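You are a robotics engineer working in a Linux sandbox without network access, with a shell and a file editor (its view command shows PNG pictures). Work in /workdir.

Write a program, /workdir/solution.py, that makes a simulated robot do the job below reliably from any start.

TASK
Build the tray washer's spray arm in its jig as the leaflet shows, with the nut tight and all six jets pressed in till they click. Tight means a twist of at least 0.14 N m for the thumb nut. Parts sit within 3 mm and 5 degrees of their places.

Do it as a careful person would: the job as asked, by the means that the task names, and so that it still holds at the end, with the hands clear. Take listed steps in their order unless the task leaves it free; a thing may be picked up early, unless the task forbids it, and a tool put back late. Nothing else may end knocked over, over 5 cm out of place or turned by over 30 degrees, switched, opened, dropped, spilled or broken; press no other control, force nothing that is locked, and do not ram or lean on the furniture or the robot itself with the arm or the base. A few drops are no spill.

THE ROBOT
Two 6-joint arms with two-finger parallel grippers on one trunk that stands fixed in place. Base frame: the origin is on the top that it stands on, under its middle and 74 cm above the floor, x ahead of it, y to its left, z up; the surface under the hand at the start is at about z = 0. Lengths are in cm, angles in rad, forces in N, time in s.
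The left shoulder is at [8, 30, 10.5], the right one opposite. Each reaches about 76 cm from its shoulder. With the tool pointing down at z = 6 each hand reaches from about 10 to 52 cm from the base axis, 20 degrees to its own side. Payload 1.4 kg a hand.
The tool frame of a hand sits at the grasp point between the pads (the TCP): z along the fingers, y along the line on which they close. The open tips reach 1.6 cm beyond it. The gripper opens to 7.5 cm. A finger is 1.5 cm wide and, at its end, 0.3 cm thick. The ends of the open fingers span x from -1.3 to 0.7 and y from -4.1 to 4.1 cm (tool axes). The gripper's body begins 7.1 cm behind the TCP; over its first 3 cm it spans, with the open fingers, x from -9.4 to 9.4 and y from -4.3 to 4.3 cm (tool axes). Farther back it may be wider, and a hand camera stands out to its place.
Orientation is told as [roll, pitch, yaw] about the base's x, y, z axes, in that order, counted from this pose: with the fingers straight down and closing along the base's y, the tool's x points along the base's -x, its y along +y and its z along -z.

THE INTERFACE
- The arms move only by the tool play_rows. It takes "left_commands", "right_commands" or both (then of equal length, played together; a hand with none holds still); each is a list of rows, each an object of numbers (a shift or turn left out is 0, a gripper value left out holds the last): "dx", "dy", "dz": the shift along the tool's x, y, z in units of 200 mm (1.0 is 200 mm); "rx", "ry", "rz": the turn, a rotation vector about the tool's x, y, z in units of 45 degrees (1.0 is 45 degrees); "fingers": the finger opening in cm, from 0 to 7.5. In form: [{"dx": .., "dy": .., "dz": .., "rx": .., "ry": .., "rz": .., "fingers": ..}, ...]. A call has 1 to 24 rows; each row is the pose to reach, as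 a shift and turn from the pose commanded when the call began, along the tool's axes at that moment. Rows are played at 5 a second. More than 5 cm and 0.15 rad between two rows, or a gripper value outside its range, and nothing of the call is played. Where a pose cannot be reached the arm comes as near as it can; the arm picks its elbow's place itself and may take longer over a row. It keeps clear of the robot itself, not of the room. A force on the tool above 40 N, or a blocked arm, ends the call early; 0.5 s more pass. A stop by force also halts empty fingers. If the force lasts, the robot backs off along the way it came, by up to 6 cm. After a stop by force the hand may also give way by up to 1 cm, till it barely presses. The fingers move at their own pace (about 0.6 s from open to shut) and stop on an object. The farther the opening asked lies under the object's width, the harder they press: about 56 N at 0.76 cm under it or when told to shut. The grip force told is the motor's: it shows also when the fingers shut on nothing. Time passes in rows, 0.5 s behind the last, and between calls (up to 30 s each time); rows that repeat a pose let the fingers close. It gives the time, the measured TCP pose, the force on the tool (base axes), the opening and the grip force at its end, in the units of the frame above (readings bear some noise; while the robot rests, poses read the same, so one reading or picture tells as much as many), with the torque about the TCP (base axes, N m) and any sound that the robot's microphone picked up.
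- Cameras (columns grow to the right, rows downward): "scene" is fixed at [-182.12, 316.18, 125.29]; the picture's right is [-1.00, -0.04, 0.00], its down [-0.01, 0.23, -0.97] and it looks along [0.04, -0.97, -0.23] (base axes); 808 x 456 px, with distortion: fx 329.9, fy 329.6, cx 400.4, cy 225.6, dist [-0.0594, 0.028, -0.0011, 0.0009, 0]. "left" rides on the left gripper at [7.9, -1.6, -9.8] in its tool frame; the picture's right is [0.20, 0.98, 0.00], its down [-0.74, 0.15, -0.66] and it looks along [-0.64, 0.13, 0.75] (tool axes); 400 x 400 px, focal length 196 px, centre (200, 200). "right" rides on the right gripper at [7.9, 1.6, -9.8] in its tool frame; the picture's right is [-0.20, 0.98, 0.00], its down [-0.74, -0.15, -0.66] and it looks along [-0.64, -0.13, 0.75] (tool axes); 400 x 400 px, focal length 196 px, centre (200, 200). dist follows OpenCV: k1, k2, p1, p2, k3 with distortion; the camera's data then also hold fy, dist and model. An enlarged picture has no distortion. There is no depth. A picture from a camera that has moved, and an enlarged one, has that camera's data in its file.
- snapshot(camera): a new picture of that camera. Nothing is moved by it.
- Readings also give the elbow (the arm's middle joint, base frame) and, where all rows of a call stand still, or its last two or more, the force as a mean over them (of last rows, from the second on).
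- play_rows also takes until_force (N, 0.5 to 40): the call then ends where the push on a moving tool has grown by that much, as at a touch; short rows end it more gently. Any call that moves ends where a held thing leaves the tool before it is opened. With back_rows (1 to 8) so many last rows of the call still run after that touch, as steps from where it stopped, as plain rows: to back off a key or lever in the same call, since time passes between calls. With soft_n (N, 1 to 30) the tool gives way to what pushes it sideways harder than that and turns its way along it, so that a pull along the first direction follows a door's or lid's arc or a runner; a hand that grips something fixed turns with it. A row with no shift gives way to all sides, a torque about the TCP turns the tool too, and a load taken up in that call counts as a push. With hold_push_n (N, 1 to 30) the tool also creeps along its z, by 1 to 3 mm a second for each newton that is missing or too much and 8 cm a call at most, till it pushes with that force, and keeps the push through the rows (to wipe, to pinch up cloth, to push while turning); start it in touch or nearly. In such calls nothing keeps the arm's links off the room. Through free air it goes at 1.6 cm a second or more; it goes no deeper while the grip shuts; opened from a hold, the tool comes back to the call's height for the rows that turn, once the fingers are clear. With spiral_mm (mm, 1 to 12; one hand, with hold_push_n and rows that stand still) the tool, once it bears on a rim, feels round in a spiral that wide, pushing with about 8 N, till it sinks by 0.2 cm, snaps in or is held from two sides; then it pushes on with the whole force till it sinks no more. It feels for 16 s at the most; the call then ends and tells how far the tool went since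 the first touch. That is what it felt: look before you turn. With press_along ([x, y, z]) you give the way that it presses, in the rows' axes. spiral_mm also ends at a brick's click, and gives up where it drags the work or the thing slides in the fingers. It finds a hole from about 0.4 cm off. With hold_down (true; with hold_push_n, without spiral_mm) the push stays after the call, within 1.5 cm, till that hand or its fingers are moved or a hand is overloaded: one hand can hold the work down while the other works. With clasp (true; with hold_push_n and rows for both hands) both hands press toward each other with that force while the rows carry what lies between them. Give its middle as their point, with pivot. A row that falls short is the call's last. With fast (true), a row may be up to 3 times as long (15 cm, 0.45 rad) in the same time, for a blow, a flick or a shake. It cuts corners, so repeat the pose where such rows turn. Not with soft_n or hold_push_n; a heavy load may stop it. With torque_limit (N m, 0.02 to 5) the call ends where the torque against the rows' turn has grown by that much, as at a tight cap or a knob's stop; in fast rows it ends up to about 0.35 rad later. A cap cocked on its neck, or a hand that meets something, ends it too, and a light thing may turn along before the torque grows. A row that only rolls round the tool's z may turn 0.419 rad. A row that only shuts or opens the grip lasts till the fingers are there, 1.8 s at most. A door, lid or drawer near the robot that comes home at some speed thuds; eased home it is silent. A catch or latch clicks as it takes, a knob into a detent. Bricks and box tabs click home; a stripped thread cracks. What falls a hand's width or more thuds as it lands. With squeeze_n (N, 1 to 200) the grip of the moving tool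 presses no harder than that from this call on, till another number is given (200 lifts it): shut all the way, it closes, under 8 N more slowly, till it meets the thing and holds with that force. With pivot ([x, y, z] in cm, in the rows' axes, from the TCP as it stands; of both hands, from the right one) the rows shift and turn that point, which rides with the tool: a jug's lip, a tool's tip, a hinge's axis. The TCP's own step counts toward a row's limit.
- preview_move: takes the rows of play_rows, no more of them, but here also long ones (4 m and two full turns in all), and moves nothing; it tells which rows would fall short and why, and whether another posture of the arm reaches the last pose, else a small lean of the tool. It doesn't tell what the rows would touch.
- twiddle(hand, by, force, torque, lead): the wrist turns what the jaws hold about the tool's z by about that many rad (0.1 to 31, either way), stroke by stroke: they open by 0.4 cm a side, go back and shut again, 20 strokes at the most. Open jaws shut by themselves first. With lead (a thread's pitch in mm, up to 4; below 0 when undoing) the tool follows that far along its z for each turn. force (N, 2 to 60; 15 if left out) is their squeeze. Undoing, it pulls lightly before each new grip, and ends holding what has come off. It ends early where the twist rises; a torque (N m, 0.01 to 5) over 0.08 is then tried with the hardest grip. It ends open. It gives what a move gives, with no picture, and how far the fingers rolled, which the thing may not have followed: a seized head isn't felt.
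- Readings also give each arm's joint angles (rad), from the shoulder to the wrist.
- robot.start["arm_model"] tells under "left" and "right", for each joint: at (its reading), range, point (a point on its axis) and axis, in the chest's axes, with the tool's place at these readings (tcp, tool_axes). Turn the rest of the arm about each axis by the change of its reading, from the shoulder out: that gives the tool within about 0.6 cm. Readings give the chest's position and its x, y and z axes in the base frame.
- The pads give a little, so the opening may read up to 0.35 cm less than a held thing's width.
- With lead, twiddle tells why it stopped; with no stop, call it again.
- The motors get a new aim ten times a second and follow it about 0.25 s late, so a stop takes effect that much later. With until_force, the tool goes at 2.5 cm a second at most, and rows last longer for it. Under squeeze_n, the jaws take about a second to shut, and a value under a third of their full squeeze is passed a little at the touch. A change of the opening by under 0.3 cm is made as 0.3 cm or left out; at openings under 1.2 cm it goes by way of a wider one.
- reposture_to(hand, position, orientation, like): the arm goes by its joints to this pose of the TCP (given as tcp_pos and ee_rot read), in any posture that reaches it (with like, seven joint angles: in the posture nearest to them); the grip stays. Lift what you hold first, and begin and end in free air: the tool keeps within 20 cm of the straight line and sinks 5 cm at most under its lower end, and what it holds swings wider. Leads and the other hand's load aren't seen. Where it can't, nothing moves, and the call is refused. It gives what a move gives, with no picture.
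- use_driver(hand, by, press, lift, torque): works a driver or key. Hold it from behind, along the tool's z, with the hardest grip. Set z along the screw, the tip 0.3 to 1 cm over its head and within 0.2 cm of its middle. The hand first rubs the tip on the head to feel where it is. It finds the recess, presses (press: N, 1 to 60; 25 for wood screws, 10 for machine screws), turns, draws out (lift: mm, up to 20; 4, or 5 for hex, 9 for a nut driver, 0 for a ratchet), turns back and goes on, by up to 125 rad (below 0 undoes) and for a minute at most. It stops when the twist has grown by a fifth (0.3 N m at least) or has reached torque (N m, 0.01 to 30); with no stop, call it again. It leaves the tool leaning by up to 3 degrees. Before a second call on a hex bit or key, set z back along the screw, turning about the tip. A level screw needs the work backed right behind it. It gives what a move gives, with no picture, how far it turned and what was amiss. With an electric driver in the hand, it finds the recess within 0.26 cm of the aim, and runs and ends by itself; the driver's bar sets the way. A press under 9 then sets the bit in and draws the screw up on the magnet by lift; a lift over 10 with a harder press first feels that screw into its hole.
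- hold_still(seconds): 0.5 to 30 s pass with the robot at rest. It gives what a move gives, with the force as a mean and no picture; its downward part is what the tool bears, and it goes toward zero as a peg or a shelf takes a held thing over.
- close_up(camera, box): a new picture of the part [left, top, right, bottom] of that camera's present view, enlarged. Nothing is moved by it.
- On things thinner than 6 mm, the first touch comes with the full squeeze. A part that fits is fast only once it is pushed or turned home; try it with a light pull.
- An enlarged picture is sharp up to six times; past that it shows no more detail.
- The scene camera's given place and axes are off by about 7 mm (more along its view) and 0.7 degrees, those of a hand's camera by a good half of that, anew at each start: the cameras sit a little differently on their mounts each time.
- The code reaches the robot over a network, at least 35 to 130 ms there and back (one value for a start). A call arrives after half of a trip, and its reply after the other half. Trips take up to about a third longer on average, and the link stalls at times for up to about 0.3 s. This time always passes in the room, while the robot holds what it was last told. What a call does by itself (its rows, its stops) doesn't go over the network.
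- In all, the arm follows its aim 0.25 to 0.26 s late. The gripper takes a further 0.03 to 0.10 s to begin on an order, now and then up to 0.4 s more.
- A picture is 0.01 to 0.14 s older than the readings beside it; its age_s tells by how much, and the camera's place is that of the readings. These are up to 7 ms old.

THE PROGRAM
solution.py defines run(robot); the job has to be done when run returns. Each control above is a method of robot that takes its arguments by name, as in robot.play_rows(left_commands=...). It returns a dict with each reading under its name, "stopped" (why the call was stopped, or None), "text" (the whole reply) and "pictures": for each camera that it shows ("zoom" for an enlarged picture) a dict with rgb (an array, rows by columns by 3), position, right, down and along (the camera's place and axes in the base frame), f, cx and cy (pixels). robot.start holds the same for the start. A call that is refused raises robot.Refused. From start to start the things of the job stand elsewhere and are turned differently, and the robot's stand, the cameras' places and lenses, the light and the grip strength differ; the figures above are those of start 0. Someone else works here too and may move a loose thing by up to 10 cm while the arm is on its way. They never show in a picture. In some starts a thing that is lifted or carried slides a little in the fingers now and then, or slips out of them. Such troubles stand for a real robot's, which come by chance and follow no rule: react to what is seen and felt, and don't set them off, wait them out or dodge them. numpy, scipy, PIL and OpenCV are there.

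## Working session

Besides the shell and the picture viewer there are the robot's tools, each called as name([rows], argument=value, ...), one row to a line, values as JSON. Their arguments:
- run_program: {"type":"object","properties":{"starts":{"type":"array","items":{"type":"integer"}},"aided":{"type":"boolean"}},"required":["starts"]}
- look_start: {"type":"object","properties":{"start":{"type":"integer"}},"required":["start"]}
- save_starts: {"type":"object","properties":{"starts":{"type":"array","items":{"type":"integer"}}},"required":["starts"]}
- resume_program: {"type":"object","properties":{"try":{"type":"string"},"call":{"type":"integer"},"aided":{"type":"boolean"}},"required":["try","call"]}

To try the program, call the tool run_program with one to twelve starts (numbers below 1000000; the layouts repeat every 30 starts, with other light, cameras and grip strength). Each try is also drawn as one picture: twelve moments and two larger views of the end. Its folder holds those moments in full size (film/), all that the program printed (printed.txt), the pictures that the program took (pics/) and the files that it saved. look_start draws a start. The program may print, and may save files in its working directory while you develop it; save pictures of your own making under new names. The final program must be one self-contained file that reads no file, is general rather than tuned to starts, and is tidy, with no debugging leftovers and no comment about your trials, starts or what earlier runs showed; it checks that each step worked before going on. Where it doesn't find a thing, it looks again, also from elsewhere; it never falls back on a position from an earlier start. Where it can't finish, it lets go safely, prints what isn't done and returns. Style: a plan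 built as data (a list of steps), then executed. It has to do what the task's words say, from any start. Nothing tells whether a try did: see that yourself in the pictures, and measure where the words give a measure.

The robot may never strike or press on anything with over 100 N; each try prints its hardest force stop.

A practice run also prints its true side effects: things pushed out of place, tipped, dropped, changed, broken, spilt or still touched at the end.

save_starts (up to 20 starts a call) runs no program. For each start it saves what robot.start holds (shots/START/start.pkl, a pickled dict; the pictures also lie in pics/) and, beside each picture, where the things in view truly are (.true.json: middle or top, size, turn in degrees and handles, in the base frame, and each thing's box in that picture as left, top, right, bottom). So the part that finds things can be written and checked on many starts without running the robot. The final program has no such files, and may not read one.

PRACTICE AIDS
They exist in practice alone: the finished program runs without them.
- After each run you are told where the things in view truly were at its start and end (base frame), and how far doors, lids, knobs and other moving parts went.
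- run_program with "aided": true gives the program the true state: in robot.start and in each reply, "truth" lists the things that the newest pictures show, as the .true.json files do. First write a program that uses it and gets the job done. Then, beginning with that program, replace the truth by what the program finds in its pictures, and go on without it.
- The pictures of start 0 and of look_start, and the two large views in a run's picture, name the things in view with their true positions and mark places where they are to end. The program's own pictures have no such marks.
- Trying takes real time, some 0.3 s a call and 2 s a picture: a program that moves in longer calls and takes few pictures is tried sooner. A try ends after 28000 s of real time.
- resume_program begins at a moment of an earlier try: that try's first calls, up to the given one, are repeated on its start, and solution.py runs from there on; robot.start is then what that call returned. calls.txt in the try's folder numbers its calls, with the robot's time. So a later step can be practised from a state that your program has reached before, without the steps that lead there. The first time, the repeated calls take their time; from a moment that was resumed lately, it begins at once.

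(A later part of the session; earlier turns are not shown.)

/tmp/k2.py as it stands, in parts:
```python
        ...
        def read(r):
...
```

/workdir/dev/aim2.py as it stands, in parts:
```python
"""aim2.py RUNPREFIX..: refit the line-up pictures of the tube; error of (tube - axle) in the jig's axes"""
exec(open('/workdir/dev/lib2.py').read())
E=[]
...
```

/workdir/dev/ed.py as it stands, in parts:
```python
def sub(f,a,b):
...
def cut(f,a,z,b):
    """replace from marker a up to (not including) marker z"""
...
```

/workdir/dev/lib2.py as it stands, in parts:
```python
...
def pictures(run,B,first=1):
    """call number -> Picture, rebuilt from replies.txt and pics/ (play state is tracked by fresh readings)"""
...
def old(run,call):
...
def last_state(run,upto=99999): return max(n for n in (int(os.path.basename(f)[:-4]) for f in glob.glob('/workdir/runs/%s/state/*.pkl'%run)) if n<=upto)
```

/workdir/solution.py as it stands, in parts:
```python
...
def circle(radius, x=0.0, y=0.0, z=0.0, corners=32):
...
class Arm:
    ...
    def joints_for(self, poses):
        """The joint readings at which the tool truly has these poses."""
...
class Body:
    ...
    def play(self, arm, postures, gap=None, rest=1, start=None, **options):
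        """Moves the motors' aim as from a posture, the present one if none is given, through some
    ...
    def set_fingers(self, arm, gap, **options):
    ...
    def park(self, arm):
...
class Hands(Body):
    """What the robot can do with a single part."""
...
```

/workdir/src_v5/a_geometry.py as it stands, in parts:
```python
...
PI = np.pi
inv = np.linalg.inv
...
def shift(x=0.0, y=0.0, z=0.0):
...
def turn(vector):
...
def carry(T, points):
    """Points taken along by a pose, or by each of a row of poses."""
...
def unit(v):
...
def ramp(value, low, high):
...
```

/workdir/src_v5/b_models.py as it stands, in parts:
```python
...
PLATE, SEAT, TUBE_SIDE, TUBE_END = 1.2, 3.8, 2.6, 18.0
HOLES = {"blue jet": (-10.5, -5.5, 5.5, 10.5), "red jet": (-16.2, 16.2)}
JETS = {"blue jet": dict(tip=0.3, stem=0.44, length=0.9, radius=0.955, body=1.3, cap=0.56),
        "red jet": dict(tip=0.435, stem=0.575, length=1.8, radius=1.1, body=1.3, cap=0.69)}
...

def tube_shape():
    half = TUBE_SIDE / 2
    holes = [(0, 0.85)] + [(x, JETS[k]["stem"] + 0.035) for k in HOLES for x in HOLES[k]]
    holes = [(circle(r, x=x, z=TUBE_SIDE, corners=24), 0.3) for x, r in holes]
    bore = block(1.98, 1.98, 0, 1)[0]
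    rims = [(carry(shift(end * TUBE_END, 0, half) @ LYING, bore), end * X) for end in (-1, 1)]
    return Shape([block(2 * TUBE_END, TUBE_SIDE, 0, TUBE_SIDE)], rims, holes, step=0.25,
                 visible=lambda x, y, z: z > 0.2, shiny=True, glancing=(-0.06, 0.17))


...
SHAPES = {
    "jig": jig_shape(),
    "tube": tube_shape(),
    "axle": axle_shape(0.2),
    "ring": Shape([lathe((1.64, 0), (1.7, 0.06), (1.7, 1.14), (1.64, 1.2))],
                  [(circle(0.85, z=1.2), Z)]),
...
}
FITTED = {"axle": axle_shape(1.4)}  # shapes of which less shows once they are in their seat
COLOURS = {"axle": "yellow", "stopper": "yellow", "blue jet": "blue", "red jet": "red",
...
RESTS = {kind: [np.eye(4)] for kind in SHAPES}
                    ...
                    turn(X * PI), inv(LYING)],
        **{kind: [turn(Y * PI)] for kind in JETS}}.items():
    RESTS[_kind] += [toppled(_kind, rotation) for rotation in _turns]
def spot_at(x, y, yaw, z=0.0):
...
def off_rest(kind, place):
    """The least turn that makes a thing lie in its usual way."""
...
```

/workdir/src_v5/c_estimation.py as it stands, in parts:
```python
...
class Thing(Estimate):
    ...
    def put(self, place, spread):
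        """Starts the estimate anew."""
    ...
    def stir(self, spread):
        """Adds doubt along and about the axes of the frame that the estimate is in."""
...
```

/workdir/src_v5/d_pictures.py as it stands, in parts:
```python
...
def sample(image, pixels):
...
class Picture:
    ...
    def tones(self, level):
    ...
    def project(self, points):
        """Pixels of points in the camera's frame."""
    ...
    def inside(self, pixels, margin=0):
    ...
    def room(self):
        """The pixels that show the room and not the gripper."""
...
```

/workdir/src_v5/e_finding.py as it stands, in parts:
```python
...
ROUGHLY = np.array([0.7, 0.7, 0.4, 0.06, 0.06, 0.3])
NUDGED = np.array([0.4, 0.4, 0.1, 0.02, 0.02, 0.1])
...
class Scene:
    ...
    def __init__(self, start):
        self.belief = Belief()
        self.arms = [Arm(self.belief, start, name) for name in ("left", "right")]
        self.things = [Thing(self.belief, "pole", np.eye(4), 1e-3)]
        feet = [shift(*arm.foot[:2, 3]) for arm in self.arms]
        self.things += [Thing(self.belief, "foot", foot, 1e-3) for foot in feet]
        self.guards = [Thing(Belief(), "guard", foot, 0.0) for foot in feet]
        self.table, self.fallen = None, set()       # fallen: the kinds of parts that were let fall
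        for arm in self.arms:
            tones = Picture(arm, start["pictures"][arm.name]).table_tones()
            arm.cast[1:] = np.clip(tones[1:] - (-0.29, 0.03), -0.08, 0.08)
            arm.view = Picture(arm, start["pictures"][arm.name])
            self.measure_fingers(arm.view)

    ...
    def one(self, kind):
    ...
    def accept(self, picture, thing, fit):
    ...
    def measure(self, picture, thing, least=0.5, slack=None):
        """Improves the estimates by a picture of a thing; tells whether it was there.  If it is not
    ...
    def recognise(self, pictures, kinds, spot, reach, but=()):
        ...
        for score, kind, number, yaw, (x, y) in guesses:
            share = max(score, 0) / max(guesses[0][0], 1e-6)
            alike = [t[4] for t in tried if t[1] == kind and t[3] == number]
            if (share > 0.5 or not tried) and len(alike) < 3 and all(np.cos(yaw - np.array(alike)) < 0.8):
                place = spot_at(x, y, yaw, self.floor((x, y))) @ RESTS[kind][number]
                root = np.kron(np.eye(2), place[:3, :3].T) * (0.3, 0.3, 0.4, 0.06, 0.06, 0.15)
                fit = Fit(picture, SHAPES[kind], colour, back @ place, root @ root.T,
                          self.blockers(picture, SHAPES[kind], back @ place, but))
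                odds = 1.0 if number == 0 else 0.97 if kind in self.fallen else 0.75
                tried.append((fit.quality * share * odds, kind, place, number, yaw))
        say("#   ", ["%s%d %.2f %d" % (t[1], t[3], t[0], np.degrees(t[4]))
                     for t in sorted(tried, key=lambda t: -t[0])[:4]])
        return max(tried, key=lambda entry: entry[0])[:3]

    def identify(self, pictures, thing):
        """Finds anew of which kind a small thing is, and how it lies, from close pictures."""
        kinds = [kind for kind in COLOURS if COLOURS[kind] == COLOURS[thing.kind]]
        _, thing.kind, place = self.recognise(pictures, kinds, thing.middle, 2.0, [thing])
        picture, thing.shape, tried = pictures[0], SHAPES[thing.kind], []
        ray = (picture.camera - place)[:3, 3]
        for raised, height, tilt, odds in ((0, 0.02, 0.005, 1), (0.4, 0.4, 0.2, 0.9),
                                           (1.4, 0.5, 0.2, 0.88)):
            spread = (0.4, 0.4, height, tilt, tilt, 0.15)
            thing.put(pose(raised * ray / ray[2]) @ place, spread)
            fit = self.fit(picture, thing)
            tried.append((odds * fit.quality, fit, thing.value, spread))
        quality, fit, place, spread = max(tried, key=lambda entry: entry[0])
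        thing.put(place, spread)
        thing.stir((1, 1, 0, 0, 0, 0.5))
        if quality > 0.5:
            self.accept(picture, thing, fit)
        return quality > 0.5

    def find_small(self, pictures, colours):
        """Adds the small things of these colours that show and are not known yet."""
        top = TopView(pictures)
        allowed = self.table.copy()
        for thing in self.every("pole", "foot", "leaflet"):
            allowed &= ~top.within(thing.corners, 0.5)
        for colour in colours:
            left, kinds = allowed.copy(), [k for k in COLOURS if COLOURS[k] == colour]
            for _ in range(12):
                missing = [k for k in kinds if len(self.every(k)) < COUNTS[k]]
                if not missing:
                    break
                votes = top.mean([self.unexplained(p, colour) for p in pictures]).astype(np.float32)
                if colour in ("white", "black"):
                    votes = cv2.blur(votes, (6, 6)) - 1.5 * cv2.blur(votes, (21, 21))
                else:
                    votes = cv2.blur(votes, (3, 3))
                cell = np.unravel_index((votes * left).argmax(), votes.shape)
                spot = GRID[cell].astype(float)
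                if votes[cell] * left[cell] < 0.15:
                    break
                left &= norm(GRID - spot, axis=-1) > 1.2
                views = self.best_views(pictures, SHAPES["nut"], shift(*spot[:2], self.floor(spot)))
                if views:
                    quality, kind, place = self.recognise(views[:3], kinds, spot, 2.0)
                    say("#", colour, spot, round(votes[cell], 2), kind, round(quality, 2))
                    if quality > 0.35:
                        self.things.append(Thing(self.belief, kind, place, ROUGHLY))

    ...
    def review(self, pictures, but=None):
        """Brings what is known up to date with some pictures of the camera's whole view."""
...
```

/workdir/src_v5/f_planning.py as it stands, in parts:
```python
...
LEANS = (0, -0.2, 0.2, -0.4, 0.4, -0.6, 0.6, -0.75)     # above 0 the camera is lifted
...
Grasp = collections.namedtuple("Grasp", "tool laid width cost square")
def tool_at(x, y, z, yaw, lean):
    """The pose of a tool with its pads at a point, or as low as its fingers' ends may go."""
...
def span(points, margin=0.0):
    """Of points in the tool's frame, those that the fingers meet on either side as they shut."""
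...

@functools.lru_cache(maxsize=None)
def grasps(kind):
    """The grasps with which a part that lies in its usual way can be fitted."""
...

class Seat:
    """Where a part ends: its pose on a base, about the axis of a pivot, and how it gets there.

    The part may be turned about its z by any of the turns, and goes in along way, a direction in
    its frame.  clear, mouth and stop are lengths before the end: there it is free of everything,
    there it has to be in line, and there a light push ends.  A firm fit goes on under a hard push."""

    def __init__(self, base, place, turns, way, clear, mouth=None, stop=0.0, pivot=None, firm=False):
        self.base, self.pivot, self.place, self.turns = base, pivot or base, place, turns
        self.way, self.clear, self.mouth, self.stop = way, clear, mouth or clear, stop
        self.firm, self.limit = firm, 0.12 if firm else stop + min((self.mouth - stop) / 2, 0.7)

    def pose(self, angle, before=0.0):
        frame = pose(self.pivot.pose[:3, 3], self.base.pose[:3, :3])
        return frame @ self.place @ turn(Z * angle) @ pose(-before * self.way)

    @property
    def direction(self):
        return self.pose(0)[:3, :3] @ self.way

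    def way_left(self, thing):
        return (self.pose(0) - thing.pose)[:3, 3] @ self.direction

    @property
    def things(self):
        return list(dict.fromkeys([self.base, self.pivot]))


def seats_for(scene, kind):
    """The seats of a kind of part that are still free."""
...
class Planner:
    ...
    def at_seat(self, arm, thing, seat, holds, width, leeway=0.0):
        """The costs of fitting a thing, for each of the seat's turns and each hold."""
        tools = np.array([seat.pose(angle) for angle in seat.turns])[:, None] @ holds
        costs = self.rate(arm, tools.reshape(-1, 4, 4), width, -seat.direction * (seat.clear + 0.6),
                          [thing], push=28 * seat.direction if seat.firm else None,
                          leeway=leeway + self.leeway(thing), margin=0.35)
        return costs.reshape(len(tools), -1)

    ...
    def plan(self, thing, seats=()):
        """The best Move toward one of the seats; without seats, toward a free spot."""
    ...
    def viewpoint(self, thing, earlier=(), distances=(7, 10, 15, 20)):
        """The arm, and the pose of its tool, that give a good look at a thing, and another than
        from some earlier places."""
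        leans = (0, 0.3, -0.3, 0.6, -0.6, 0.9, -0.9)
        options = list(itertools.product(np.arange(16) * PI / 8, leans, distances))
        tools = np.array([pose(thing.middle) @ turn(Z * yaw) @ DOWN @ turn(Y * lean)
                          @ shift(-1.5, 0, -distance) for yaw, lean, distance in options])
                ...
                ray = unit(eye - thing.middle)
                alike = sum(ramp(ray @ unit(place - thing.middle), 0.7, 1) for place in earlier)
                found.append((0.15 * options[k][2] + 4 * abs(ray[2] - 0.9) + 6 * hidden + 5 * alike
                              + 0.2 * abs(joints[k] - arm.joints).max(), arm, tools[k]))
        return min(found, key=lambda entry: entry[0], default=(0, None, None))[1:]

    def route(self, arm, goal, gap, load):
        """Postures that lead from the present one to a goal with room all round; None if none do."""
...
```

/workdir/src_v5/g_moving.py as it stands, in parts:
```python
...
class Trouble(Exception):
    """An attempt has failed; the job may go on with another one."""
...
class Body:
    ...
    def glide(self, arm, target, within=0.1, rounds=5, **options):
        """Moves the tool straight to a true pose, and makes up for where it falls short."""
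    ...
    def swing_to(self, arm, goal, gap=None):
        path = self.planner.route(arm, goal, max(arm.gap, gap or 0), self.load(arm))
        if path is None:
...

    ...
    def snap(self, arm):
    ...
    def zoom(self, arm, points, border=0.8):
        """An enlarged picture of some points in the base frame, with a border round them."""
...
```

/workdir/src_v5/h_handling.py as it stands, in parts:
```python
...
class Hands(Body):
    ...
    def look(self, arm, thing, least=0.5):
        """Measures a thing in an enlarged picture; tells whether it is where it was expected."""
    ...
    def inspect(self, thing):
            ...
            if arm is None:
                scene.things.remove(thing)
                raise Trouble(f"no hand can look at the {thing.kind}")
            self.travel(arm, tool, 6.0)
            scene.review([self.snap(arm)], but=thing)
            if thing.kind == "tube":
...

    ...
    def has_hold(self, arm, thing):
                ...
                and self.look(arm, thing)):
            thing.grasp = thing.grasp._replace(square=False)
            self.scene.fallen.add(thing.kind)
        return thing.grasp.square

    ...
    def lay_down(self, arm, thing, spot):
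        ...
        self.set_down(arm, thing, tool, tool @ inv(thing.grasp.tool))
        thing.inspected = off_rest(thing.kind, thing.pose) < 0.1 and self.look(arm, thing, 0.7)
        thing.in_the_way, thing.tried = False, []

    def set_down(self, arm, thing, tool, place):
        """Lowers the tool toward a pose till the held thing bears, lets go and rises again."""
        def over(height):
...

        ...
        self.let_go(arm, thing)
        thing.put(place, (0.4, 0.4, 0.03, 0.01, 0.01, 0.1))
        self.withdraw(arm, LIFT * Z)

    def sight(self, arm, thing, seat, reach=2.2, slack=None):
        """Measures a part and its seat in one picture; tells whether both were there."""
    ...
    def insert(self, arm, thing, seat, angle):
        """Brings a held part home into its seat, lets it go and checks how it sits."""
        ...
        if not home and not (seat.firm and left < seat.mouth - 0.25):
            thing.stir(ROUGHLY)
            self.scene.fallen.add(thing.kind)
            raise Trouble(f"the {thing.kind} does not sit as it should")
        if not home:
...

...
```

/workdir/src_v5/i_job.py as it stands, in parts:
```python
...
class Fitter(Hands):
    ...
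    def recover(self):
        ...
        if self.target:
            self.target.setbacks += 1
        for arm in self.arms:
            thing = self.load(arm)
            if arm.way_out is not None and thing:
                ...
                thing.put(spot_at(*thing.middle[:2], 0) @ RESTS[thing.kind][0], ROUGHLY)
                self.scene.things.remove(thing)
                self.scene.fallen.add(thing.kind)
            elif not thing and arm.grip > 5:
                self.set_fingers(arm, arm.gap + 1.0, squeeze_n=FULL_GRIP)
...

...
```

```bash
cd /workdir && cat > /tmp/e3.py <<'E'
exec(open('/workdir/dev/ed.py').read())
sub('b_models.py','''        **{kind: [turn(Y * PI)] for kind in JETS}}.items():''','''        "tube": [turn(X * PI / 2), turn(-X * PI / 2), turn(X * PI)],
        **{kind: [turn(Y * PI), turn(Y * 2.245)] for kind in JETS}}.items():''')
cut('f_planning.py','@functools.lru_cache(maxsize=None)\ndef pinches','class Seat:','''def righted(kind, rest, tool, yaw, lean):
    """The pose of a tool that sets a toppled thing down so that it falls toward its usual rest; None
    if there is none.  The tube is rolled over an edge, the others are tipped between the pads."""
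    shape, spot = SHAPES[kind], turn(Z * yaw)
    if kind == "tube":
        turns, gain = [turn(X * roll) for roll in (-1, 1)], 0.95
    else:
        turns, gain = [turn(spot[:3, 1] * (end - lean)) for end in LEANS], 1.15
    tip = min(turns, key=lambda rotation: off_rest(kind, rotation @ rest))
    if off_rest(kind, tip @ rest) > max(off_rest(kind, rest) - gain, 0.12):
        return None
    x, y, _ = carry(tip @ rest, shape.middle)
    return shift(-x, -y, -carry(tip @ rest, shape.corners)[:, 2].min()) @ tip @ tool


@functools.lru_cache(maxsize=None)
def pinches(kind, number):
    """Grasps from all sides of a thing in one of its rests, which serve to lay it somewhere else.
    If it does not lie in its usual way, those are best that tip it over toward that."""
    shape, rest, found = SHAPES[kind], RESTS[kind][number], []
    points, middle = carry(rest, shape.points), carry(rest, shape.middle)
    offsets = np.linspace(-0.66, 0.66, 7) * min(shape.half.max(), 12)
    rises = (0.6,) if kind == "tube" and number else (0, 0.35)
    for yaw, offset, rise, lean in itertools.product(np.arange(24) * PI / 12, offsets, rises, LEANS):
        x, y, _ = middle + offset * turn(Z * yaw)[:3, 0]
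        tool = tool_at(x, y, middle[2] + rise, yaw, lean)
        local = carry(inv(tool), points)
        (near, far), wider = span(local, -0.1), span(local, 0.2)
        if min(len(near), len(far)) == 0:
            continue
        low, high = wider[0][:, 1].min(), wider[1][:, 1].max()
        width, along = far[:, 1].max() - near[:, 1].min(), tool[:3, :3].T @ turn(Z * yaw)[:3, 0]
        apart = max((near @ along).min() - (far @ along).max(),
                    (far @ along).min() - (near @ along).max(), 0)
        slant = max(apart / max(width, 0.1), (high - low - width) / 0.6)
        if not 1.2 < width < 6 or slant > 0.55:
            continue
        tool = tool @ shift(y=(low + high) / 2)
        cost = 0.2 + 1.5 * lean ** 2 + 2 * rise + 4 * slant + 0.3 * abs(offset) + 0.1 * width
        laid = righted(kind, rest, tool, yaw, lean) if number else tool
        if laid is None:
            laid, cost = tool, cost + 6
        found.append(Grasp(inv(rest) @ tool, laid, high - low, cost, False))
    return found


''')
sub('f_planning.py','-seat.direction * (seat.clear + 0.6),','-seat.direction * (seat.clear + 1.2),')
sub('g_moving.py','''        path = self.planner.route(''','''        if np.isnan(goal).any():
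            raise Trouble("a pose is out of reach")
        path = self.planner.route(''')
sub('e_finding.py','''        if quality > 0.5:
            self.accept(picture, thing, fit)
        return quality > 0.5

    def find_small''','''        if quality > 0.5:
            self.accept(picture, thing, fit)
        return quality

    def identify_tube(self, pictures, tube):
        """Finds where the tube lies, and from its holes on which side if it may have rolled."""
        def spot():
            return spot_at(*tube.middle[:2], np.arctan2(tube.pose[1, 0], tube.pose[0, 0]))

        def holes_shown(picture, rest):
            T, score = inv(picture.camera) @ spot() @ rest, 0.0
            for x, side in [(0, -1)] + [(x, 1) for x in sum(HOLES.values(), (0,))]:
                points = carry(T, [(x + way, 0, TUBE_SIDE * (side > 0))
                                   for way in (0, -0.4, 0.4, -1.5, 1.5)])
                pixels = picture.project(points).astype(np.float32)
                if (side * T[:3, 2] @ unit(points[0]) < -0.3 and picture.inside(pixels).all()
                        and sample(picture.room().astype(np.uint8), pixels).all()):
                    light = sample(picture.tones(1), pixels)[:, 0]
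                    score += ramp(light[3:].min() - light[:3].min(), 0.2, 0.6) - 0.5
            return score

        rolled = "tube" in self.fallen
        if rolled:
            tube.put(spot() @ RESTS["tube"][0], (0.8, 0.8, 0.02, 0.002, 0.002, 0.04))
        found = self.measure(pictures[0], tube, 0.4, lambda: tube.stir(NUDGED))
        if found and rolled:
            scores = [sum(holes_shown(picture, rest) for picture in pictures) for rest in RESTS["tube"]]
            say("# holes", np.array(scores))
            tube.put(spot() @ RESTS["tube"][np.argmax(scores)], (0.3, 0.3, 0.02, 0.002, 0.002, 0.02))
        return float(found)

    def find_small''')
sub('e_finding.py','''        """Finds anew of which kind a small thing is, and how it lies, from close pictures."""
''','''        """Finds anew of which kind a small thing is, and how it lies, from close pictures; gives how
        well that fits."""
''')
sub('e_finding.py','odds = 1.0 if number == 0 else 0.97 if kind in self.fallen else 0.75','odds = 1.0 if number == 0 else 0.95 if kind in self.fallen else 0.8')
sub('e_finding.py','# fallen: the kinds of parts that were let fall','# fallen: the kinds that may lie in any way')
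cut('h_handling.py','''            scene.review([self.snap(arm)], but=thing)''','''            scene.things.remove(thing)
            scene.blame''','''            whole = self.snap(arm)
            scene.review([whole], but=thing)
            if thing.kind == "tube":
                pictures.insert(0, whole)
                quality = scene.identify_tube(pictures, thing)
            else:
                pictures.insert(0, self.zoom(arm, thing.corners, 1.8))
                quality = scene.identify(pictures, thing)
            if quality < 0.4 or quality > 0.8 and thing.rest == 0 and thing.kind not in scene.fallen:
                break
        if quality <= 0.5:
''')
sub('h_handling.py','''        thing.inspected = off_rest(thing.kind, thing.pose) < 0.1 and self.look(arm, thing, 0.7)
''','''        thing.inspected = (thing.kind not in self.scene.fallen and off_rest(thing.kind, thing.pose) < 0.1
                           and self.look(arm, thing, 0.7))
''')
sub('h_handling.py','''        thing.put(place, (0.4, 0.4, 0.03, 0.01, 0.01, 0.1))
''','''        thing.put(place, (0.4, 0.4, 0.03, 0.01, 0.01, 0.1))
        if abs(tool[2, 1]) > 0.5:
            self.glide(arm, arm.pose @ shift(z=-2.5), 0.5, rounds=2)
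''')
sub('h_handling.py','''        """Lowers the tool toward a pose till the held thing bears, lets go and rises again."""''',
'''        """Lowers the tool toward a pose till the held thing bears, lets go, draws out a finger that
        lies under it, and rises again."""''')
sub('h_handling.py','''            thing.grasp = thing.grasp._replace(square=False)
            self.scene.fallen.add(thing.kind)
''','''            thing.grasp = thing.grasp._replace(square=False)
''')
sub('h_handling.py','''            thing.stir(ROUGHLY)
            self.scene.fallen.add(thing.kind)
''','''            thing.stir(ROUGHLY)
''')
sub('i_job.py','''            self.target.setbacks += 1
''','''            self.target.setbacks += 1
            self.scene.fallen.add(self.target.kind)
''')
sub('i_job.py','''                self.scene.things.remove(thing)
                self.scene.fallen.add(thing.kind)
''','''                self.scene.things.remove(thing)
''')
E
python /tmp/e3.py && grep -n "def sample" -A8 src/d_pictures.py && cat > /tmp/t1.py <<'E'
exec(open('/workdir/dev/lib2.py').read())
for kind in ('tube','axle','ring','nut','stopper','blue jet','red jet'):
    for n in range(1,len(RESTS[kind])):
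        P=pinches(kind,n); good=[g for g in P if g.cost<6]
        b=min(P,key=lambda g:g.cost); place=b.laid@inv(b.tool)
        print(kind,n,'off %.2f'%off_rest(kind,RESTS[kind][n]),len(P),len(good),'best %.2f w %.2f -> off %.2f'%(b.cost,b.width,off_rest(kind,place)),'laid z',b.laid[:3,2],'h %.2f'%b.laid[2,3])
say=print
B=old('037_start43',last_state('037_start43',240)); P=pictures('037_start43',B); S=B.scene
B=old('037_start43',275); P=pictures('037_start43',B); S=B.scene; t=S.one('tube'); t.hand=None; S.fallen.add('tube')
t.put(spot_at(21.9,-8.3,np.radians(-79)),ROUGHLY); print(S.identify_tube([P[239]],t),t.rest,t.middle); print(S.identify_tube([P[242],P[239]],t),t.rest,t.middle)
m=B.planner.plan(t,seats_for(S,'tube')); print(m.cost,m.arm.name,m.spot@m.grasp.laid)
E
python /tmp/t1.py
```

```text
19:def sample(image, pixels):
20-    pixels = pixels.astype(np.float32)
21-    flat = pixels.reshape(len(pixels), -1, 2)
22-    found = cv2.remap(image, flat, None, cv2.INTER_LINEAR, borderMode=cv2.BORDER_REPLICATE)
23-    return found.reshape(pixels.shape[:-1] + image.shape[2:])
24-
25-
26-class Picture:
27-    """A picture of a hand's camera, with the arm's state at that moment."""
tube 1 off 1.57 138 124 best 1.66 w 2.60 -> off 0.57 laid z [ 0.   -0.84 -0.54] h 2.55
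tube 2 off 1.57 138 124 best 1.66 w 2.60 -> off 0.57 laid z [ 0.    0.84 -0.54] h 2.55
tube 3 off 3.14 132 120 best 1.66 w 2.60 -> off 2.14 laid z [ 0.   -0.84 -0.54] h 2.55
axle 1 off 1.83 1013 76 best 0.90 w 1.60 -> off 0.48 laid z [ 0.68  0.   -0.73] h 4.38
ring 1 off 1.57 1752 88 best 1.08 w 3.40 -> off 0.22 laid z [ 0.68  0.   -0.73] h 1.50
nut 1 off 1.57 2374 94 best 1.04 w 3.04 -> off 0.22 laid z [ 0.68  0.   -0.73] h 1.52
nut 2 off 3.14 2688 1190 best 0.74 w 3.03 -> off 1.99 laid z [ 0.18 -0.66 -0.73] h 2.29
stopper 1 off 1.57 1580 76 best 1.45 w 5.21 -> off 0.34 laid z [-0.18 -0.66 -0.73] h 2.19
stopper 2 off 1.57 1580 76 best 1.45 w 5.21 -> off 0.34 laid z [-0.18  0.66 -0.73] h 2.19
stopper 3 off 3.14 1816 798 best 0.69 w 2.54 -> off 1.99 laid z [-0.68  0.   -0.73] h 3.06
stopper 4 off 1.57 2116 62 best 1.25 w 1.91 -> off 0.37 laid z [-0.56  0.   -0.83] h 3.39
blue jet 1 off 1.57 2688 1190 best 0.63 w 1.91 -> off 0.42 laid z [ 0.68  0.   -0.73] h 1.77
blue jet 2 off 0.67 2602 1084 best 0.39 w 1.91 -> off 0.07 laid z [ 0.56  0.   -0.83] h 1.65
red jet 1 off 1.57 2232 924 best 0.66 w 2.20 -> off 0.42 laid z [ 0.68  0.   -0.73] h 2.09
red jet 2 off 0.67 2217 923 best 0.42 w 2.20 -> off 0.07 laid z [ 0.56  0.   -0.83] h 1.83
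# holes [-1.5  0.   0.  -0.5]
1.0 1 [21.67 -9.69  1.3 ]
# holes [-2.  0.  0. -1.]
1.0 1 [ 22.07 -11.88   1.3 ]
# plan tube 1 [ 22.07 -11.88   1.3 ] home 0.07965628367974362 direct inf
# detour 4.114501326695938 ('right', array([ 18.8, -49.2]), np.float64(1.66), np.float64(2.6000000000000005))
4.114501326695938 right [[  0.     0.54   0.84  17.62]
 [  1.    -0.    -0.   -49.15]
 [  0.     0.84  -0.54   2.55]
 [  0.     0.     0.     1.  ]]
```

```bash
cd /workdir && cat > /tmp/e4.py <<'E'
exec(open('/workdir/dev/ed.py').read())
sub('b_models.py','''def tube_shape():
    half = TUBE_SIDE / 2
    holes = [(0, 0.85)] + [(x, JETS[k]["stem"] + 0.035) for k in HOLES for x in HOLES[k]]
    holes = [(circle(r, x=x, z=TUBE_SIDE, corners=24), 0.3) for x, r in holes]
''','''def tube_shape(upright=True):
    half = TUBE_SIDE / 2
    holes = [(0, 0.85)] + [(x, JETS[k]["stem"] + 0.035) for k in HOLES for x in HOLES[k]]
    holes = [(circle(r, x=x, z=TUBE_SIDE, corners=24), 0.3) for x, r in holes if upright]
''')
sub('b_models.py','''                 visible=lambda x, y, z: z > 0.2, shiny=True, glancing=(-0.06, 0.17))''',
'''                 visible=lambda x, y, z: z > (0.2 if upright else -1), shiny=True, glancing=(-0.06, 0.17))''')
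sub('b_models.py','''FITTED = {''','''ROLLED_TUBE = tube_shape(upright=False)
FITTED = {''')
sub('e_finding.py','''        if rolled:
            tube.put(spot() @ RESTS["tube"][0], (0.8, 0.8, 0.02, 0.002, 0.002, 0.04))
''','''        if rolled:
            tube.shape = ROLLED_TUBE
            tube.put(spot(), (0.6, 0.6, 0.02, 0.002, 0.002, 0.04))
''')
sub('e_finding.py','''(0.3, 0.3, 0.02, 0.002, 0.002, 0.02))
''','''(0.3, 0.3, 0.02, 0.002, 0.002, 0.02))
            tube.shape = ROLLED_TUBE if tube.rest else SHAPES["tube"]
''')
sub('e_finding.py',"pixels = picture.project(points).astype(np.float32)\n                if (side","pixels = picture.project(points)\n                if (side")
sub('f_planning.py','''                alike = sum(ramp(ray @ unit(place - thing.middle), 0.7, 1) for place in earlier)
''','''                alike = sum(ramp(ray @ unit(place - thing.middle), 0.7, 1) for place in earlier)
                if thing.kind == "tube" and "tube" in self.scene.fallen:
                    hidden += ramp(abs(np.cross(thing.pose[:3, 0], ray)[2]), 0.55, 0.2)
''')
E
python /tmp/e4.py && python /tmp/t1.py | tail -11 | head -6
cat > dev/inject.py <<'E'
# practice only: lets each part go once on its way to the seat, to exercise the recovery
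_approach=Hands.approach
_DROPS=dict(axle=1,ring=1,tube=1,nut=1,stopper=2,**{'blue jet':2,'red jet':2})
_RNG=np.random.default_rng(int(time.time()*1000)%2**31)
def _dropping(self,arm,thing,seat,tool):
    if _DROPS[thing.kind]>0 and not thing.setbacks:
        _DROPS[thing.kind]-=1
        self.park(next(o for o in self.arms if o is not arm))
        path=self.planner.route(arm,arm.joints_for(tool(seat.clear+1.3)),arm.gap,thing)
        if path is not None and len(path)>3:
            k=int(_RNG.uniform(.2,.85)*len(path)); say('# DROP',thing.kind,k,len(path))
            if k: self.play(arm,path[:k],rest=0)
            self.play(arm,path[k:k+2],arm.gap+1.2,rest=2); self.set_fingers(arm,arm.gap+1); self.set_fingers(arm,0)
            raise Trouble('let go for practice')
    return _approach(self,arm,thing,seat,tool)
Hands.approach=_dropping
E
python dev/build.py dev/inject.py && tail -5 solution.py
```

```text
red jet 2 off 0.67 2217 923 best 0.42 w 2.20 -> off 0.07 laid z [ 0.56  0.   -0.83] h 1.83
# holes [-1.5  0.   0.  -0.5]
1.0 1 [21.44 -8.37  1.3 ]
# holes [-3.  0.  0. -1.]
1.0 1 [21.44 -8.35  1.3 ]
# plan tube 1 [21.44 -8.35  1.3 ] home 0.07965636709608476 direct inf
2545 lines
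            if k: self.play(arm,path[:k],rest=0)
            self.play(arm,path[k:k+2],arm.gap+1.2,rest=2); self.set_fingers(arm,arm.gap+1); self.set_fingers(arm,0)
            raise Trouble('let go for practice')
    return _approach(self,arm,thing,seat,tool)
Hands.approach=_dropping
```

run_program(starts=[43,40,46,48,49,60,61,62,64,65,66,68], aided=true)

```text
start 43: the program ran to its end; ended at 1055 s after 800 calls; force stops 0; side effects: none; picture: runs/038_start43/film.png
truly, at the start (base frame, cm): brass axle middle [34.1, -35.5, 3.4], turned -12.0 degrees; spray tube middle [18.6, -8.2, 1.3], turned -93.0 degrees; thumb nut middle [45.0, -41.7, 0.8], turned 24.0 degrees; blue jet middle [39.0, 14.7, 1.0], turned -110.0 degrees; blue jet middle [46.1, 18.3, 1.0], turned 40.0 degrees; red jet middle [38.7, 9.3, 1.1], turned 179.0 degrees; red jet middle [45.6, 27.1, 1.1], turned -110.0 degrees; jet holder middle [27.5, 20.0, 1.2], turned -90.0 degrees; leaflet middle [59.0, -11.3, 13.3], turned -91.0 degrees
truly, at the end (base frame, cm): bearing ring middle [32.3, -40.8, 1.6], turned 180.0 degrees; spray tube middle [18.6, -8.2, 1.3], turned -93.0 degrees; end stopper middle [43.7, 2.5, 1.0], turned 7.0 degrees; end stopper middle [34.4, -53.2, 1.0], turned -6.0 degrees; thumb nut middle [45.0, -41.7, 0.8], turned 24.0 degrees; blue jet middle [39.0, 14.7, 1.0], turned -110.0 degrees; red jet middle [38.7, 9.3, 1.1], turned 179.0 degrees; jet holder middle [27.5, 20.0, 1.2], turned -90.0 degrees
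Stopped, as let go for practice. Not done: put the bearing ring over the axle; lay the spray tube over the axle; put the thumb nut on; tighten the thumb nut; push an end stopper in; push an end stopper in; press a blue jet in; press a blue jet in; press a blue jet in; press a blue jet in; press a red jet in; press a red jet in; take the hands clear

start 40: the program ran to its end; ended at 2864 s after 2173 calls; force stops 1, the hardest at 40 N; side effects: none; picture: runs/038_start40/film.png
truly, at the start (base frame, cm): brass axle middle [41.0, -43.3, 3.4], turned 73.0 degrees; spray tube middle [18.2, -11.6, 1.3], turned -90.0 degrees; thumb nut middle [36.8, -21.4, 0.8], turned -9.0 degrees; blue jet middle [36.7, 20.3, 1.0], turned 135.0 degrees; jet holder middle [22.5, 20.0, 1.2], turned -90.0 degrees; leaflet middle [53.2, -10.6, 13.3], turned -87.0 degrees
truly, at the end (base frame, cm): brass axle middle [27.5, -11.0, 4.6], turned 90.0 degrees; bearing ring middle [27.6, -11.0, 3.2], turned -80.0 degrees; spray tube middle [27.5, -11.1, 5.1], turned -90.0 degrees; end stopper middle [27.5, -28.3, 5.1], turned -90.0 degrees; end stopper middle [27.5, 6.1, 5.1], turned 90.0 degrees; thumb nut middle [27.5, -11.0, 7.3], turned 13.0 degrees; blue jet middle [27.5, -0.6, 6.9], turned 174.0 degrees; blue jet middle [27.5, -5.6, 6.9], turned -173.0 degrees; red jet middle [27.5, 5.1, 6.5], turned -170.0 degrees; jet holder middle [22.5, 20.0, 1.2], turned -90.0 degrees
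The spray arm is built.

start 46: the program ran to its end; ended at 964 s after 691 calls; force stops 0; side effects: none; picture: runs/038_start46/film.png
truly, at the start (base frame, cm): brass axle middle [43.1, -35.1, 3.4], turned -137.0 degrees; bearing ring middle [38.0, -22.9, 0.6], turned -58.0 degrees; spray tube middle [22.4, -12.6, 1.3], turned -91.0 degrees; end stopper middle [43.7, -13.2, 1.0], turned 90.0 degrees; blue jet middle [44.8, 23.8, 1.0], turned -21.0 degrees; blue jet middle [40.3, 12.9, 1.0], turned 120.0 degrees; red jet middle [43.4, 32.3, 1.1], turned 165.0 degrees; jet holder middle [27.5, 30.0, 1.2], turned -90.0 degrees; leaflet middle [58.2, 9.6, 13.3], turned -90.0 degrees
truly, at the end (base frame, cm): 
Stopped, as no hand can take the nut. Not done: put the thumb nut on; tighten the thumb nut; push an end stopper in; push an end stopper in; press a blue jet in; press a blue jet in; press a blue jet in; press a blue jet in; press a red jet in; press a red jet in; take the hands clear

start 48: the program ran to its end; ended at 1273 s after 992 calls; force stops 0; side effects: none; picture: runs/038_start48/film.png
truly, at the start (base frame, cm): brass axle middle [42.6, -8.7, 3.4], turned -160.0 degrees; bearing ring middle [19.7, -28.1, 0.6], turned -17.0 degrees; spray tube middle [16.3, -6.6, 1.3], turned -62.0 degrees; end stopper middle [41.8, 14.8, 1.0], turned -43.0 degrees; end stopper middle [42.4, -24.5, 1.0], turned 130.0 degrees; thumb nut middle [37.2, -39.2, 0.8], turned 111.0 degrees; blue jet middle [39.3, 6.3, 1.0], turned -105.0 degrees; blue jet middle [41.5, 31.6, 1.0], turned 66.0 degrees; blue jet middle [35.1, 12.1, 1.0], turned 26.0 degrees; blue jet middle [34.0, -17.1, 2.2], turned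 91.0 degrees; red jet middle [20.3, 33.9, 1.1], turned 64.0 degrees; red jet middle [49.8, 30.5, 1.1], turned 61.0 degrees; jet holder middle [27.5, 25.0, 1.2], turned -90.0 degrees; leaflet middle [58.2, -5.2, 13.3], turned -90.0 degrees
truly, at the end (base frame, cm): brass axle middle [32.5, -6.0, 4.6], turned -1.0 degrees; bearing ring middle [32.4, -6.0, 3.2], turned -118.0 degrees; spray tube middle [21.2, -51.1, 1.3], turned -178.0 degrees; end stopper middle [41.8, 14.8, 1.0], turned -43.0 degrees; end stopper middle [42.4, -24.5, 1.0], turned 130.0 degrees; thumb nut middle [37.2, -39.2, 0.8], turned 111.0 degrees; blue jet middle [39.3, 6.3, 1.0], turned -105.0 degrees; blue jet middle [41.5, 31.6, 1.0], turned 66.0 degrees; blue jet middle [41.3, 24.0, 1.0], turned 1.0 degrees; blue jet middle [45.0, -35.1, 1.0], turned -179.0 degrees; red jet middle [20.3, 33.9, 1.1], turned 64.0 degrees; red jet middle [49.8, 30.5, 1.1], turned 61.0 degrees; jet holder middle [27.5, 25.0, 1.2], turned -90.0 degrees
Stopped, as let go for practice. Not done: lay the spray tube over the axle; put the thumb nut on; tighten the thumb nut; push an end stopper in; push an end stopper in; press a blue jet in; press a blue jet in; press a blue jet in; press a blue jet in; press a red jet in; press a red jet in; take the hands clear

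start 49: the program ran to its end; ended at 798 s after 563 calls; force stops 0; side effects: none; picture: runs/038_start49/film.png
truly, at the start (base frame, cm): bearing ring middle [33.2, -35.0, 0.6], turned 29.0 degrees; spray tube middle [23.3, 1.4, 1.3], turned -93.0 degrees; end stopper middle [31.5, 23.2, 1.0], turned 166.0 degrees; end stopper middle [34.8, -22.3, 1.0], turned -163.0 degrees; red jet middle [37.2, 42.3, 1.1], turned -20.0 degrees; jet holder middle [27.5, 35.0, 1.2], turned -90.0 degrees; leaflet middle [57.5, 5.1, 13.3], turned -86.0 degrees
truly, at the end (base frame, cm): 
Stopped, as no hand can take the nut. Not done: put the thumb nut on; tighten the thumb nut; push an end stopper in; push an end stopper in; press a blue jet in; press a blue jet in; press a blue jet in; press a blue jet in; press a red jet in; press a red jet in; take the hands clear

start 60: the program ran to its end; ended at 1941 s after 1720 calls; force stops 0; side effects: none; picture: runs/038_start60/film.png
truly, at the start (base frame, cm): spray tube middle [11.8, 1.8, 1.3], turned 87.0 degrees; end stopper middle [51.2, 44.3, 1.0], turned 132.0 degrees; end stopper middle [38.3, -16.0, 1.0], turned 174.0 degrees; thumb nut middle [44.9, -27.0, 0.8], turned 40.0 degrees; blue jet middle [38.9, 29.6, 1.0], turned -179.0 degrees; blue jet middle [35.2, 45.2, 1.0], turned -163.0 degrees; blue jet middle [34.9, 39.1, 1.0], turned -56.0 degrees; red jet middle [45.9, 37.0, 1.1], turned -100.0 degrees; jet holder middle [27.5, 40.0, 1.2], turned -90.0 degrees; leaflet middle [59.7, -0.3, 13.3], turned -91.0 degrees
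truly, at the end (base frame, cm): brass axle middle [32.6, 9.0, 4.6], turned -180.0 degrees; bearing ring middle [32.6, 9.0, 3.2], turned -6.0 degrees; spray tube middle [21.7, 8.7, 1.3], turned 90.0 degrees; end stopper middle [38.3, -16.0, 1.0], turned 174.0 degrees; jet holder middle [27.5, 40.0, 1.2], turned -90.0 degrees
Stopped, as the tube does not go in. Not done: lay the spray tube over the axle; put the thumb nut on; tighten the thumb nut; push an end stopper in; push an end stopper in; press a blue jet in; press a blue jet in; press a blue jet in; press a blue jet in; press a red jet in; press a red jet in; take the hands clear

start 61: the program ran to its end; ended at 2684 s after 2010 calls; force stops 1, the hardest at 40 N; side effects: none; picture: runs/038_start61/film.png
truly, at the start (base frame, cm): brass axle middle [26.3, -36.0, 3.4], turned 103.0 degrees; spray tube middle [36.2, -17.4, 1.3], turned 90.0 degrees; end stopper middle [33.8, -43.6, 1.0], turned -4.0 degrees; blue jet middle [39.7, 14.4, 1.0], turned 19.0 degrees; jet holder middle [22.5, 15.0, 1.2], turned -90.0 degrees; leaflet middle [55.9, -10.0, 13.3], turned -93.0 degrees
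truly, at the end (base frame, cm): brass axle middle [27.5, -16.0, 4.6], turned -180.0 degrees; bearing ring middle [27.5, -16.1, 3.2], turned 16.0 degrees; spray tube middle [27.5, -16.0, 5.1], turned 90.0 degrees; end stopper middle [27.5, 1.2, 5.1], turned 90.0 degrees; end stopper middle [27.5, -33.2, 5.1], turned -90.0 degrees; thumb nut middle [27.5, -16.0, 7.3], turned -133.0 degrees; blue jet middle [27.5, -5.5, 6.9], turned 35.0 degrees; blue jet middle [27.5, -10.5, 6.9], turned 123.0 degrees; red jet middle [27.5, 0.1, 6.4], turned -114.0 degrees; red jet middle [27.5, -32.2, 6.4], turned 46.0 degrees; jet holder middle [22.5, 15.0, 1.2], turned -90.0 degrees
The spray arm is built.

start 62: the program ran to its end; ended at 1281 s after 1020 calls; force stops 0; side effects: none; picture: runs/038_start62/film.png
truly, at the start (base frame, cm): bearing ring middle [36.5, -14.9, 0.6], turned 74.0 degrees; spray tube middle [24.4, 1.6, 1.3], turned -83.0 degrees; end stopper middle [35.3, -21.3, 1.0], turned -50.0 degrees; blue jet middle [31.8, 23.5, 1.0], turned -159.0 degrees; blue jet middle [36.3, 34.7, 1.0], turned 101.0 degrees; blue jet middle [37.9, 41.7, 1.0], turned 126.0 degrees; jet holder middle [27.5, 35.0, 1.2], turned -90.0 degrees; leaflet middle [55.2, 12.5, 13.3], turned -89.0 degrees
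truly, at the end (base frame, cm): brass axle middle [32.5, 4.0, 4.6], turned -180.0 degrees; bearing ring middle [32.6, 4.0, 3.2], turned 126.0 degrees; spray tube middle [21.6, -1.5, 1.3], turned -91.0 degrees; end stopper middle [35.3, -21.3, 1.0], turned -50.0 degrees; thumb nut middle [40.3, 3.1, 0.8], turned -72.0 degrees; red jet middle [14.9, 30.0, 1.1], turned -178.0 degrees; red jet middle [14.3, 14.4, 1.1], turned 57.0 degrees; jet holder middle [27.5, 35.0, 1.2], turned -90.0 degrees
Stopped, as the tube and its seat do not show. Not done: lay the spray tube over the axle; put the thumb nut on; tighten the thumb nut; push an end stopper in; push an end stopper in; press a blue jet in; press a blue jet in; press a blue jet in; press a blue jet in; press a red jet in; press a red jet in; take the hands clear

start 64: the program ran to its end; ended at 848 s after 770 calls; force stops 0; side effects: none; picture: runs/038_start64/film.png
truly, at the start (base frame, cm): brass axle middle [41.1, -35.1, 3.4], turned -12.0 degrees; spray tube middle [18.9, -50.1, 1.3], turned -1.0 degrees; end stopper middle [42.3, -20.7, 1.0], turned 114.0 degrees; leaflet middle [61.1, -15.7, 13.3], turned -95.0 degrees; jet holder middle [19.7, 9.6, 1.2], turned -90.0 degrees
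truly, at the end (base frame, cm): spray tube middle [18.9, -50.1, 1.3], turned -1.0 degrees; thumb nut middle [37.0, -62.2, 0.8], turned -171.0 degrees; jet holder middle [19.7, 9.6, 1.2], turned -90.0 degrees
Stopped, as the ring is not where it seemed to be. Not done: put the bearing ring over the axle; lay the spray tube over the axle; put the thumb nut on; tighten the thumb nut; push an end stopper in; push an end stopper in; press a blue jet in; press a blue jet in; press a blue jet in; press a blue jet in; press a red jet in; press a red jet in; take the hands clear

start 65: the program ran to its end; ended at 3123 s after 2256 calls; force stops 0; side effects: none; picture: runs/038_start65/film.png
truly, at the start (base frame, cm): brass axle middle [37.3, -28.2, 3.4], turned 92.0 degrees; spray tube middle [20.9, -7.3, 1.3], turned -93.0 degrees; end stopper middle [41.4, -17.0, 1.0], turned 18.0 degrees; blue jet middle [45.0, 28.5, 1.0], turned 132.0 degrees; red jet middle [39.8, 27.3, 1.1], turned -110.0 degrees; jet holder middle [27.5, 25.0, 1.2], turned -90.0 degrees; leaflet middle [58.7, -6.5, 13.3], turned -99.0 degrees
truly, at the end (base frame, cm): brass axle middle [32.5, -6.0, 4.6], turned -90.0 degrees; bearing ring middle [32.6, -6.0, 3.2], turned -89.0 degrees; spray tube middle [32.5, -6.0, 5.1], turned -90.0 degrees; end stopper middle [32.6, 11.2, 5.1], turned 90.0 degrees; end stopper middle [32.5, -23.2, 5.1], turned -90.0 degrees; thumb nut middle [32.5, -6.0, 7.3], turned 8.0 degrees; blue jet middle [32.5, -0.5, 6.9], turned 157.0 degrees; red jet middle [32.6, 10.2, 6.4], turned 35.0 degrees; red jet middle [32.5, -22.2, 6.5], turned 74.0 degrees; jet holder middle [27.5, 25.0, 1.2], turned -90.0 degrees
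The spray arm is built.

start 66: the program ran to its end; ended at 2564 s after 1922 calls; force stops 0; side effects: none; picture: runs/038_start66/film.png
truly, at the start (base frame, cm): bearing ring middle [45.4, -44.2, 0.6], turned 113.0 degrees; spray tube middle [23.2, -22.8, 1.3], turned -71.0 degrees; end stopper middle [51.8, 29.1, 1.0], turned -17.0 degrees; thumb nut middle [41.4, -28.3, 0.8], turned 26.0 degrees; blue jet middle [34.1, -15.2, 2.1], turned -132.0 degrees; red jet middle [45.6, -8.5, 1.1], turned -79.0 degrees; red jet middle [37.7, 20.6, 1.1], turned 177.0 degrees; jet holder middle [27.5, 20.0, 1.2], turned -90.0 degrees; leaflet middle [61.2, -11.2, 13.3], turned -86.0 degrees
truly, at the end (base frame, cm): brass axle middle [32.5, -11.0, 4.6], turned 180.0 degrees; bearing ring middle [32.5, -11.0, 3.2], turned 51.0 degrees; spray tube middle [32.5, -11.1, 5.1], turned 90.0 degrees; end stopper middle [32.4, 6.1, 5.1], turned 90.0 degrees; end stopper middle [32.5, -28.3, 5.1], turned -90.0 degrees; thumb nut middle [32.5, -11.0, 7.3], turned 85.0 degrees; blue jet middle [32.5, -5.6, 6.9], turned 177.0 degrees; blue jet middle [32.4, -0.6, 6.9], turned -112.0 degrees; blue jet middle [32.5, -21.6, 6.9], turned -118.0 degrees; red jet middle [32.5, -27.3, 6.5], turned -22.0 degrees; red jet middle [32.4, 5.1, 6.4], turned -149.0 degrees; jet holder middle [27.5, 20.0, 1.2], turned -90.0 degrees
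The spray arm is built.

start 68: the program ran to its end; ended at 1051 s after 808 calls; force stops 0; side effects: none; picture: runs/038_start68/film.png
truly, at the start (base frame, cm): spray tube middle [16.2, 15.5, 1.3], turned -88.0 degrees; end stopper middle [34.9, -15.1, 1.0], turned 110.0 degrees; thumb nut middle [41.0, -8.6, 0.8], turned 154.0 degrees; blue jet middle [34.0, 18.0, 2.2], turned 22.0 degrees; blue jet middle [45.2, 13.6, 1.0], turned -71.0 degrees; red jet middle [37.7, 25.0, 1.1], turned 137.0 degrees; jet holder middle [27.5, 40.0, 1.2], turned -90.0 degrees; leaflet middle [59.9, 13.1, 13.3], turned -89.0 degrees
truly, at the end (base frame, cm): brass axle middle [35.0, 9.0, 4.0], turned 178.0 degrees; bearing ring middle [33.8, 9.0, 3.6], turned 43.0 degrees; spray tube middle [46.3, -23.7, 1.3], turned -148.0 degrees; end stopper middle [18.0, 44.8, 1.0], turned 104.0 degrees; blue jet middle [40.6, 37.7, 1.0], turned -180.0 degrees; blue jet middle [31.5, 52.0, 1.0], turned 15.0 degrees; red jet middle [38.5, 46.5, 1.1], turned 0.0 degrees; jet holder middle [27.5, 40.0, 1.2], turned -90.0 degrees
Stopped, as the tube has slipped out of the fingers. Not done: lay the spray tube over the axle; put the thumb nut on; tighten the thumb nut; push an end stopper in; push an end stopper in; press a blue jet in; press a blue jet in; press a blue jet in; press a blue jet in; press a red jet in; press a red jet in; take the hands clear
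```

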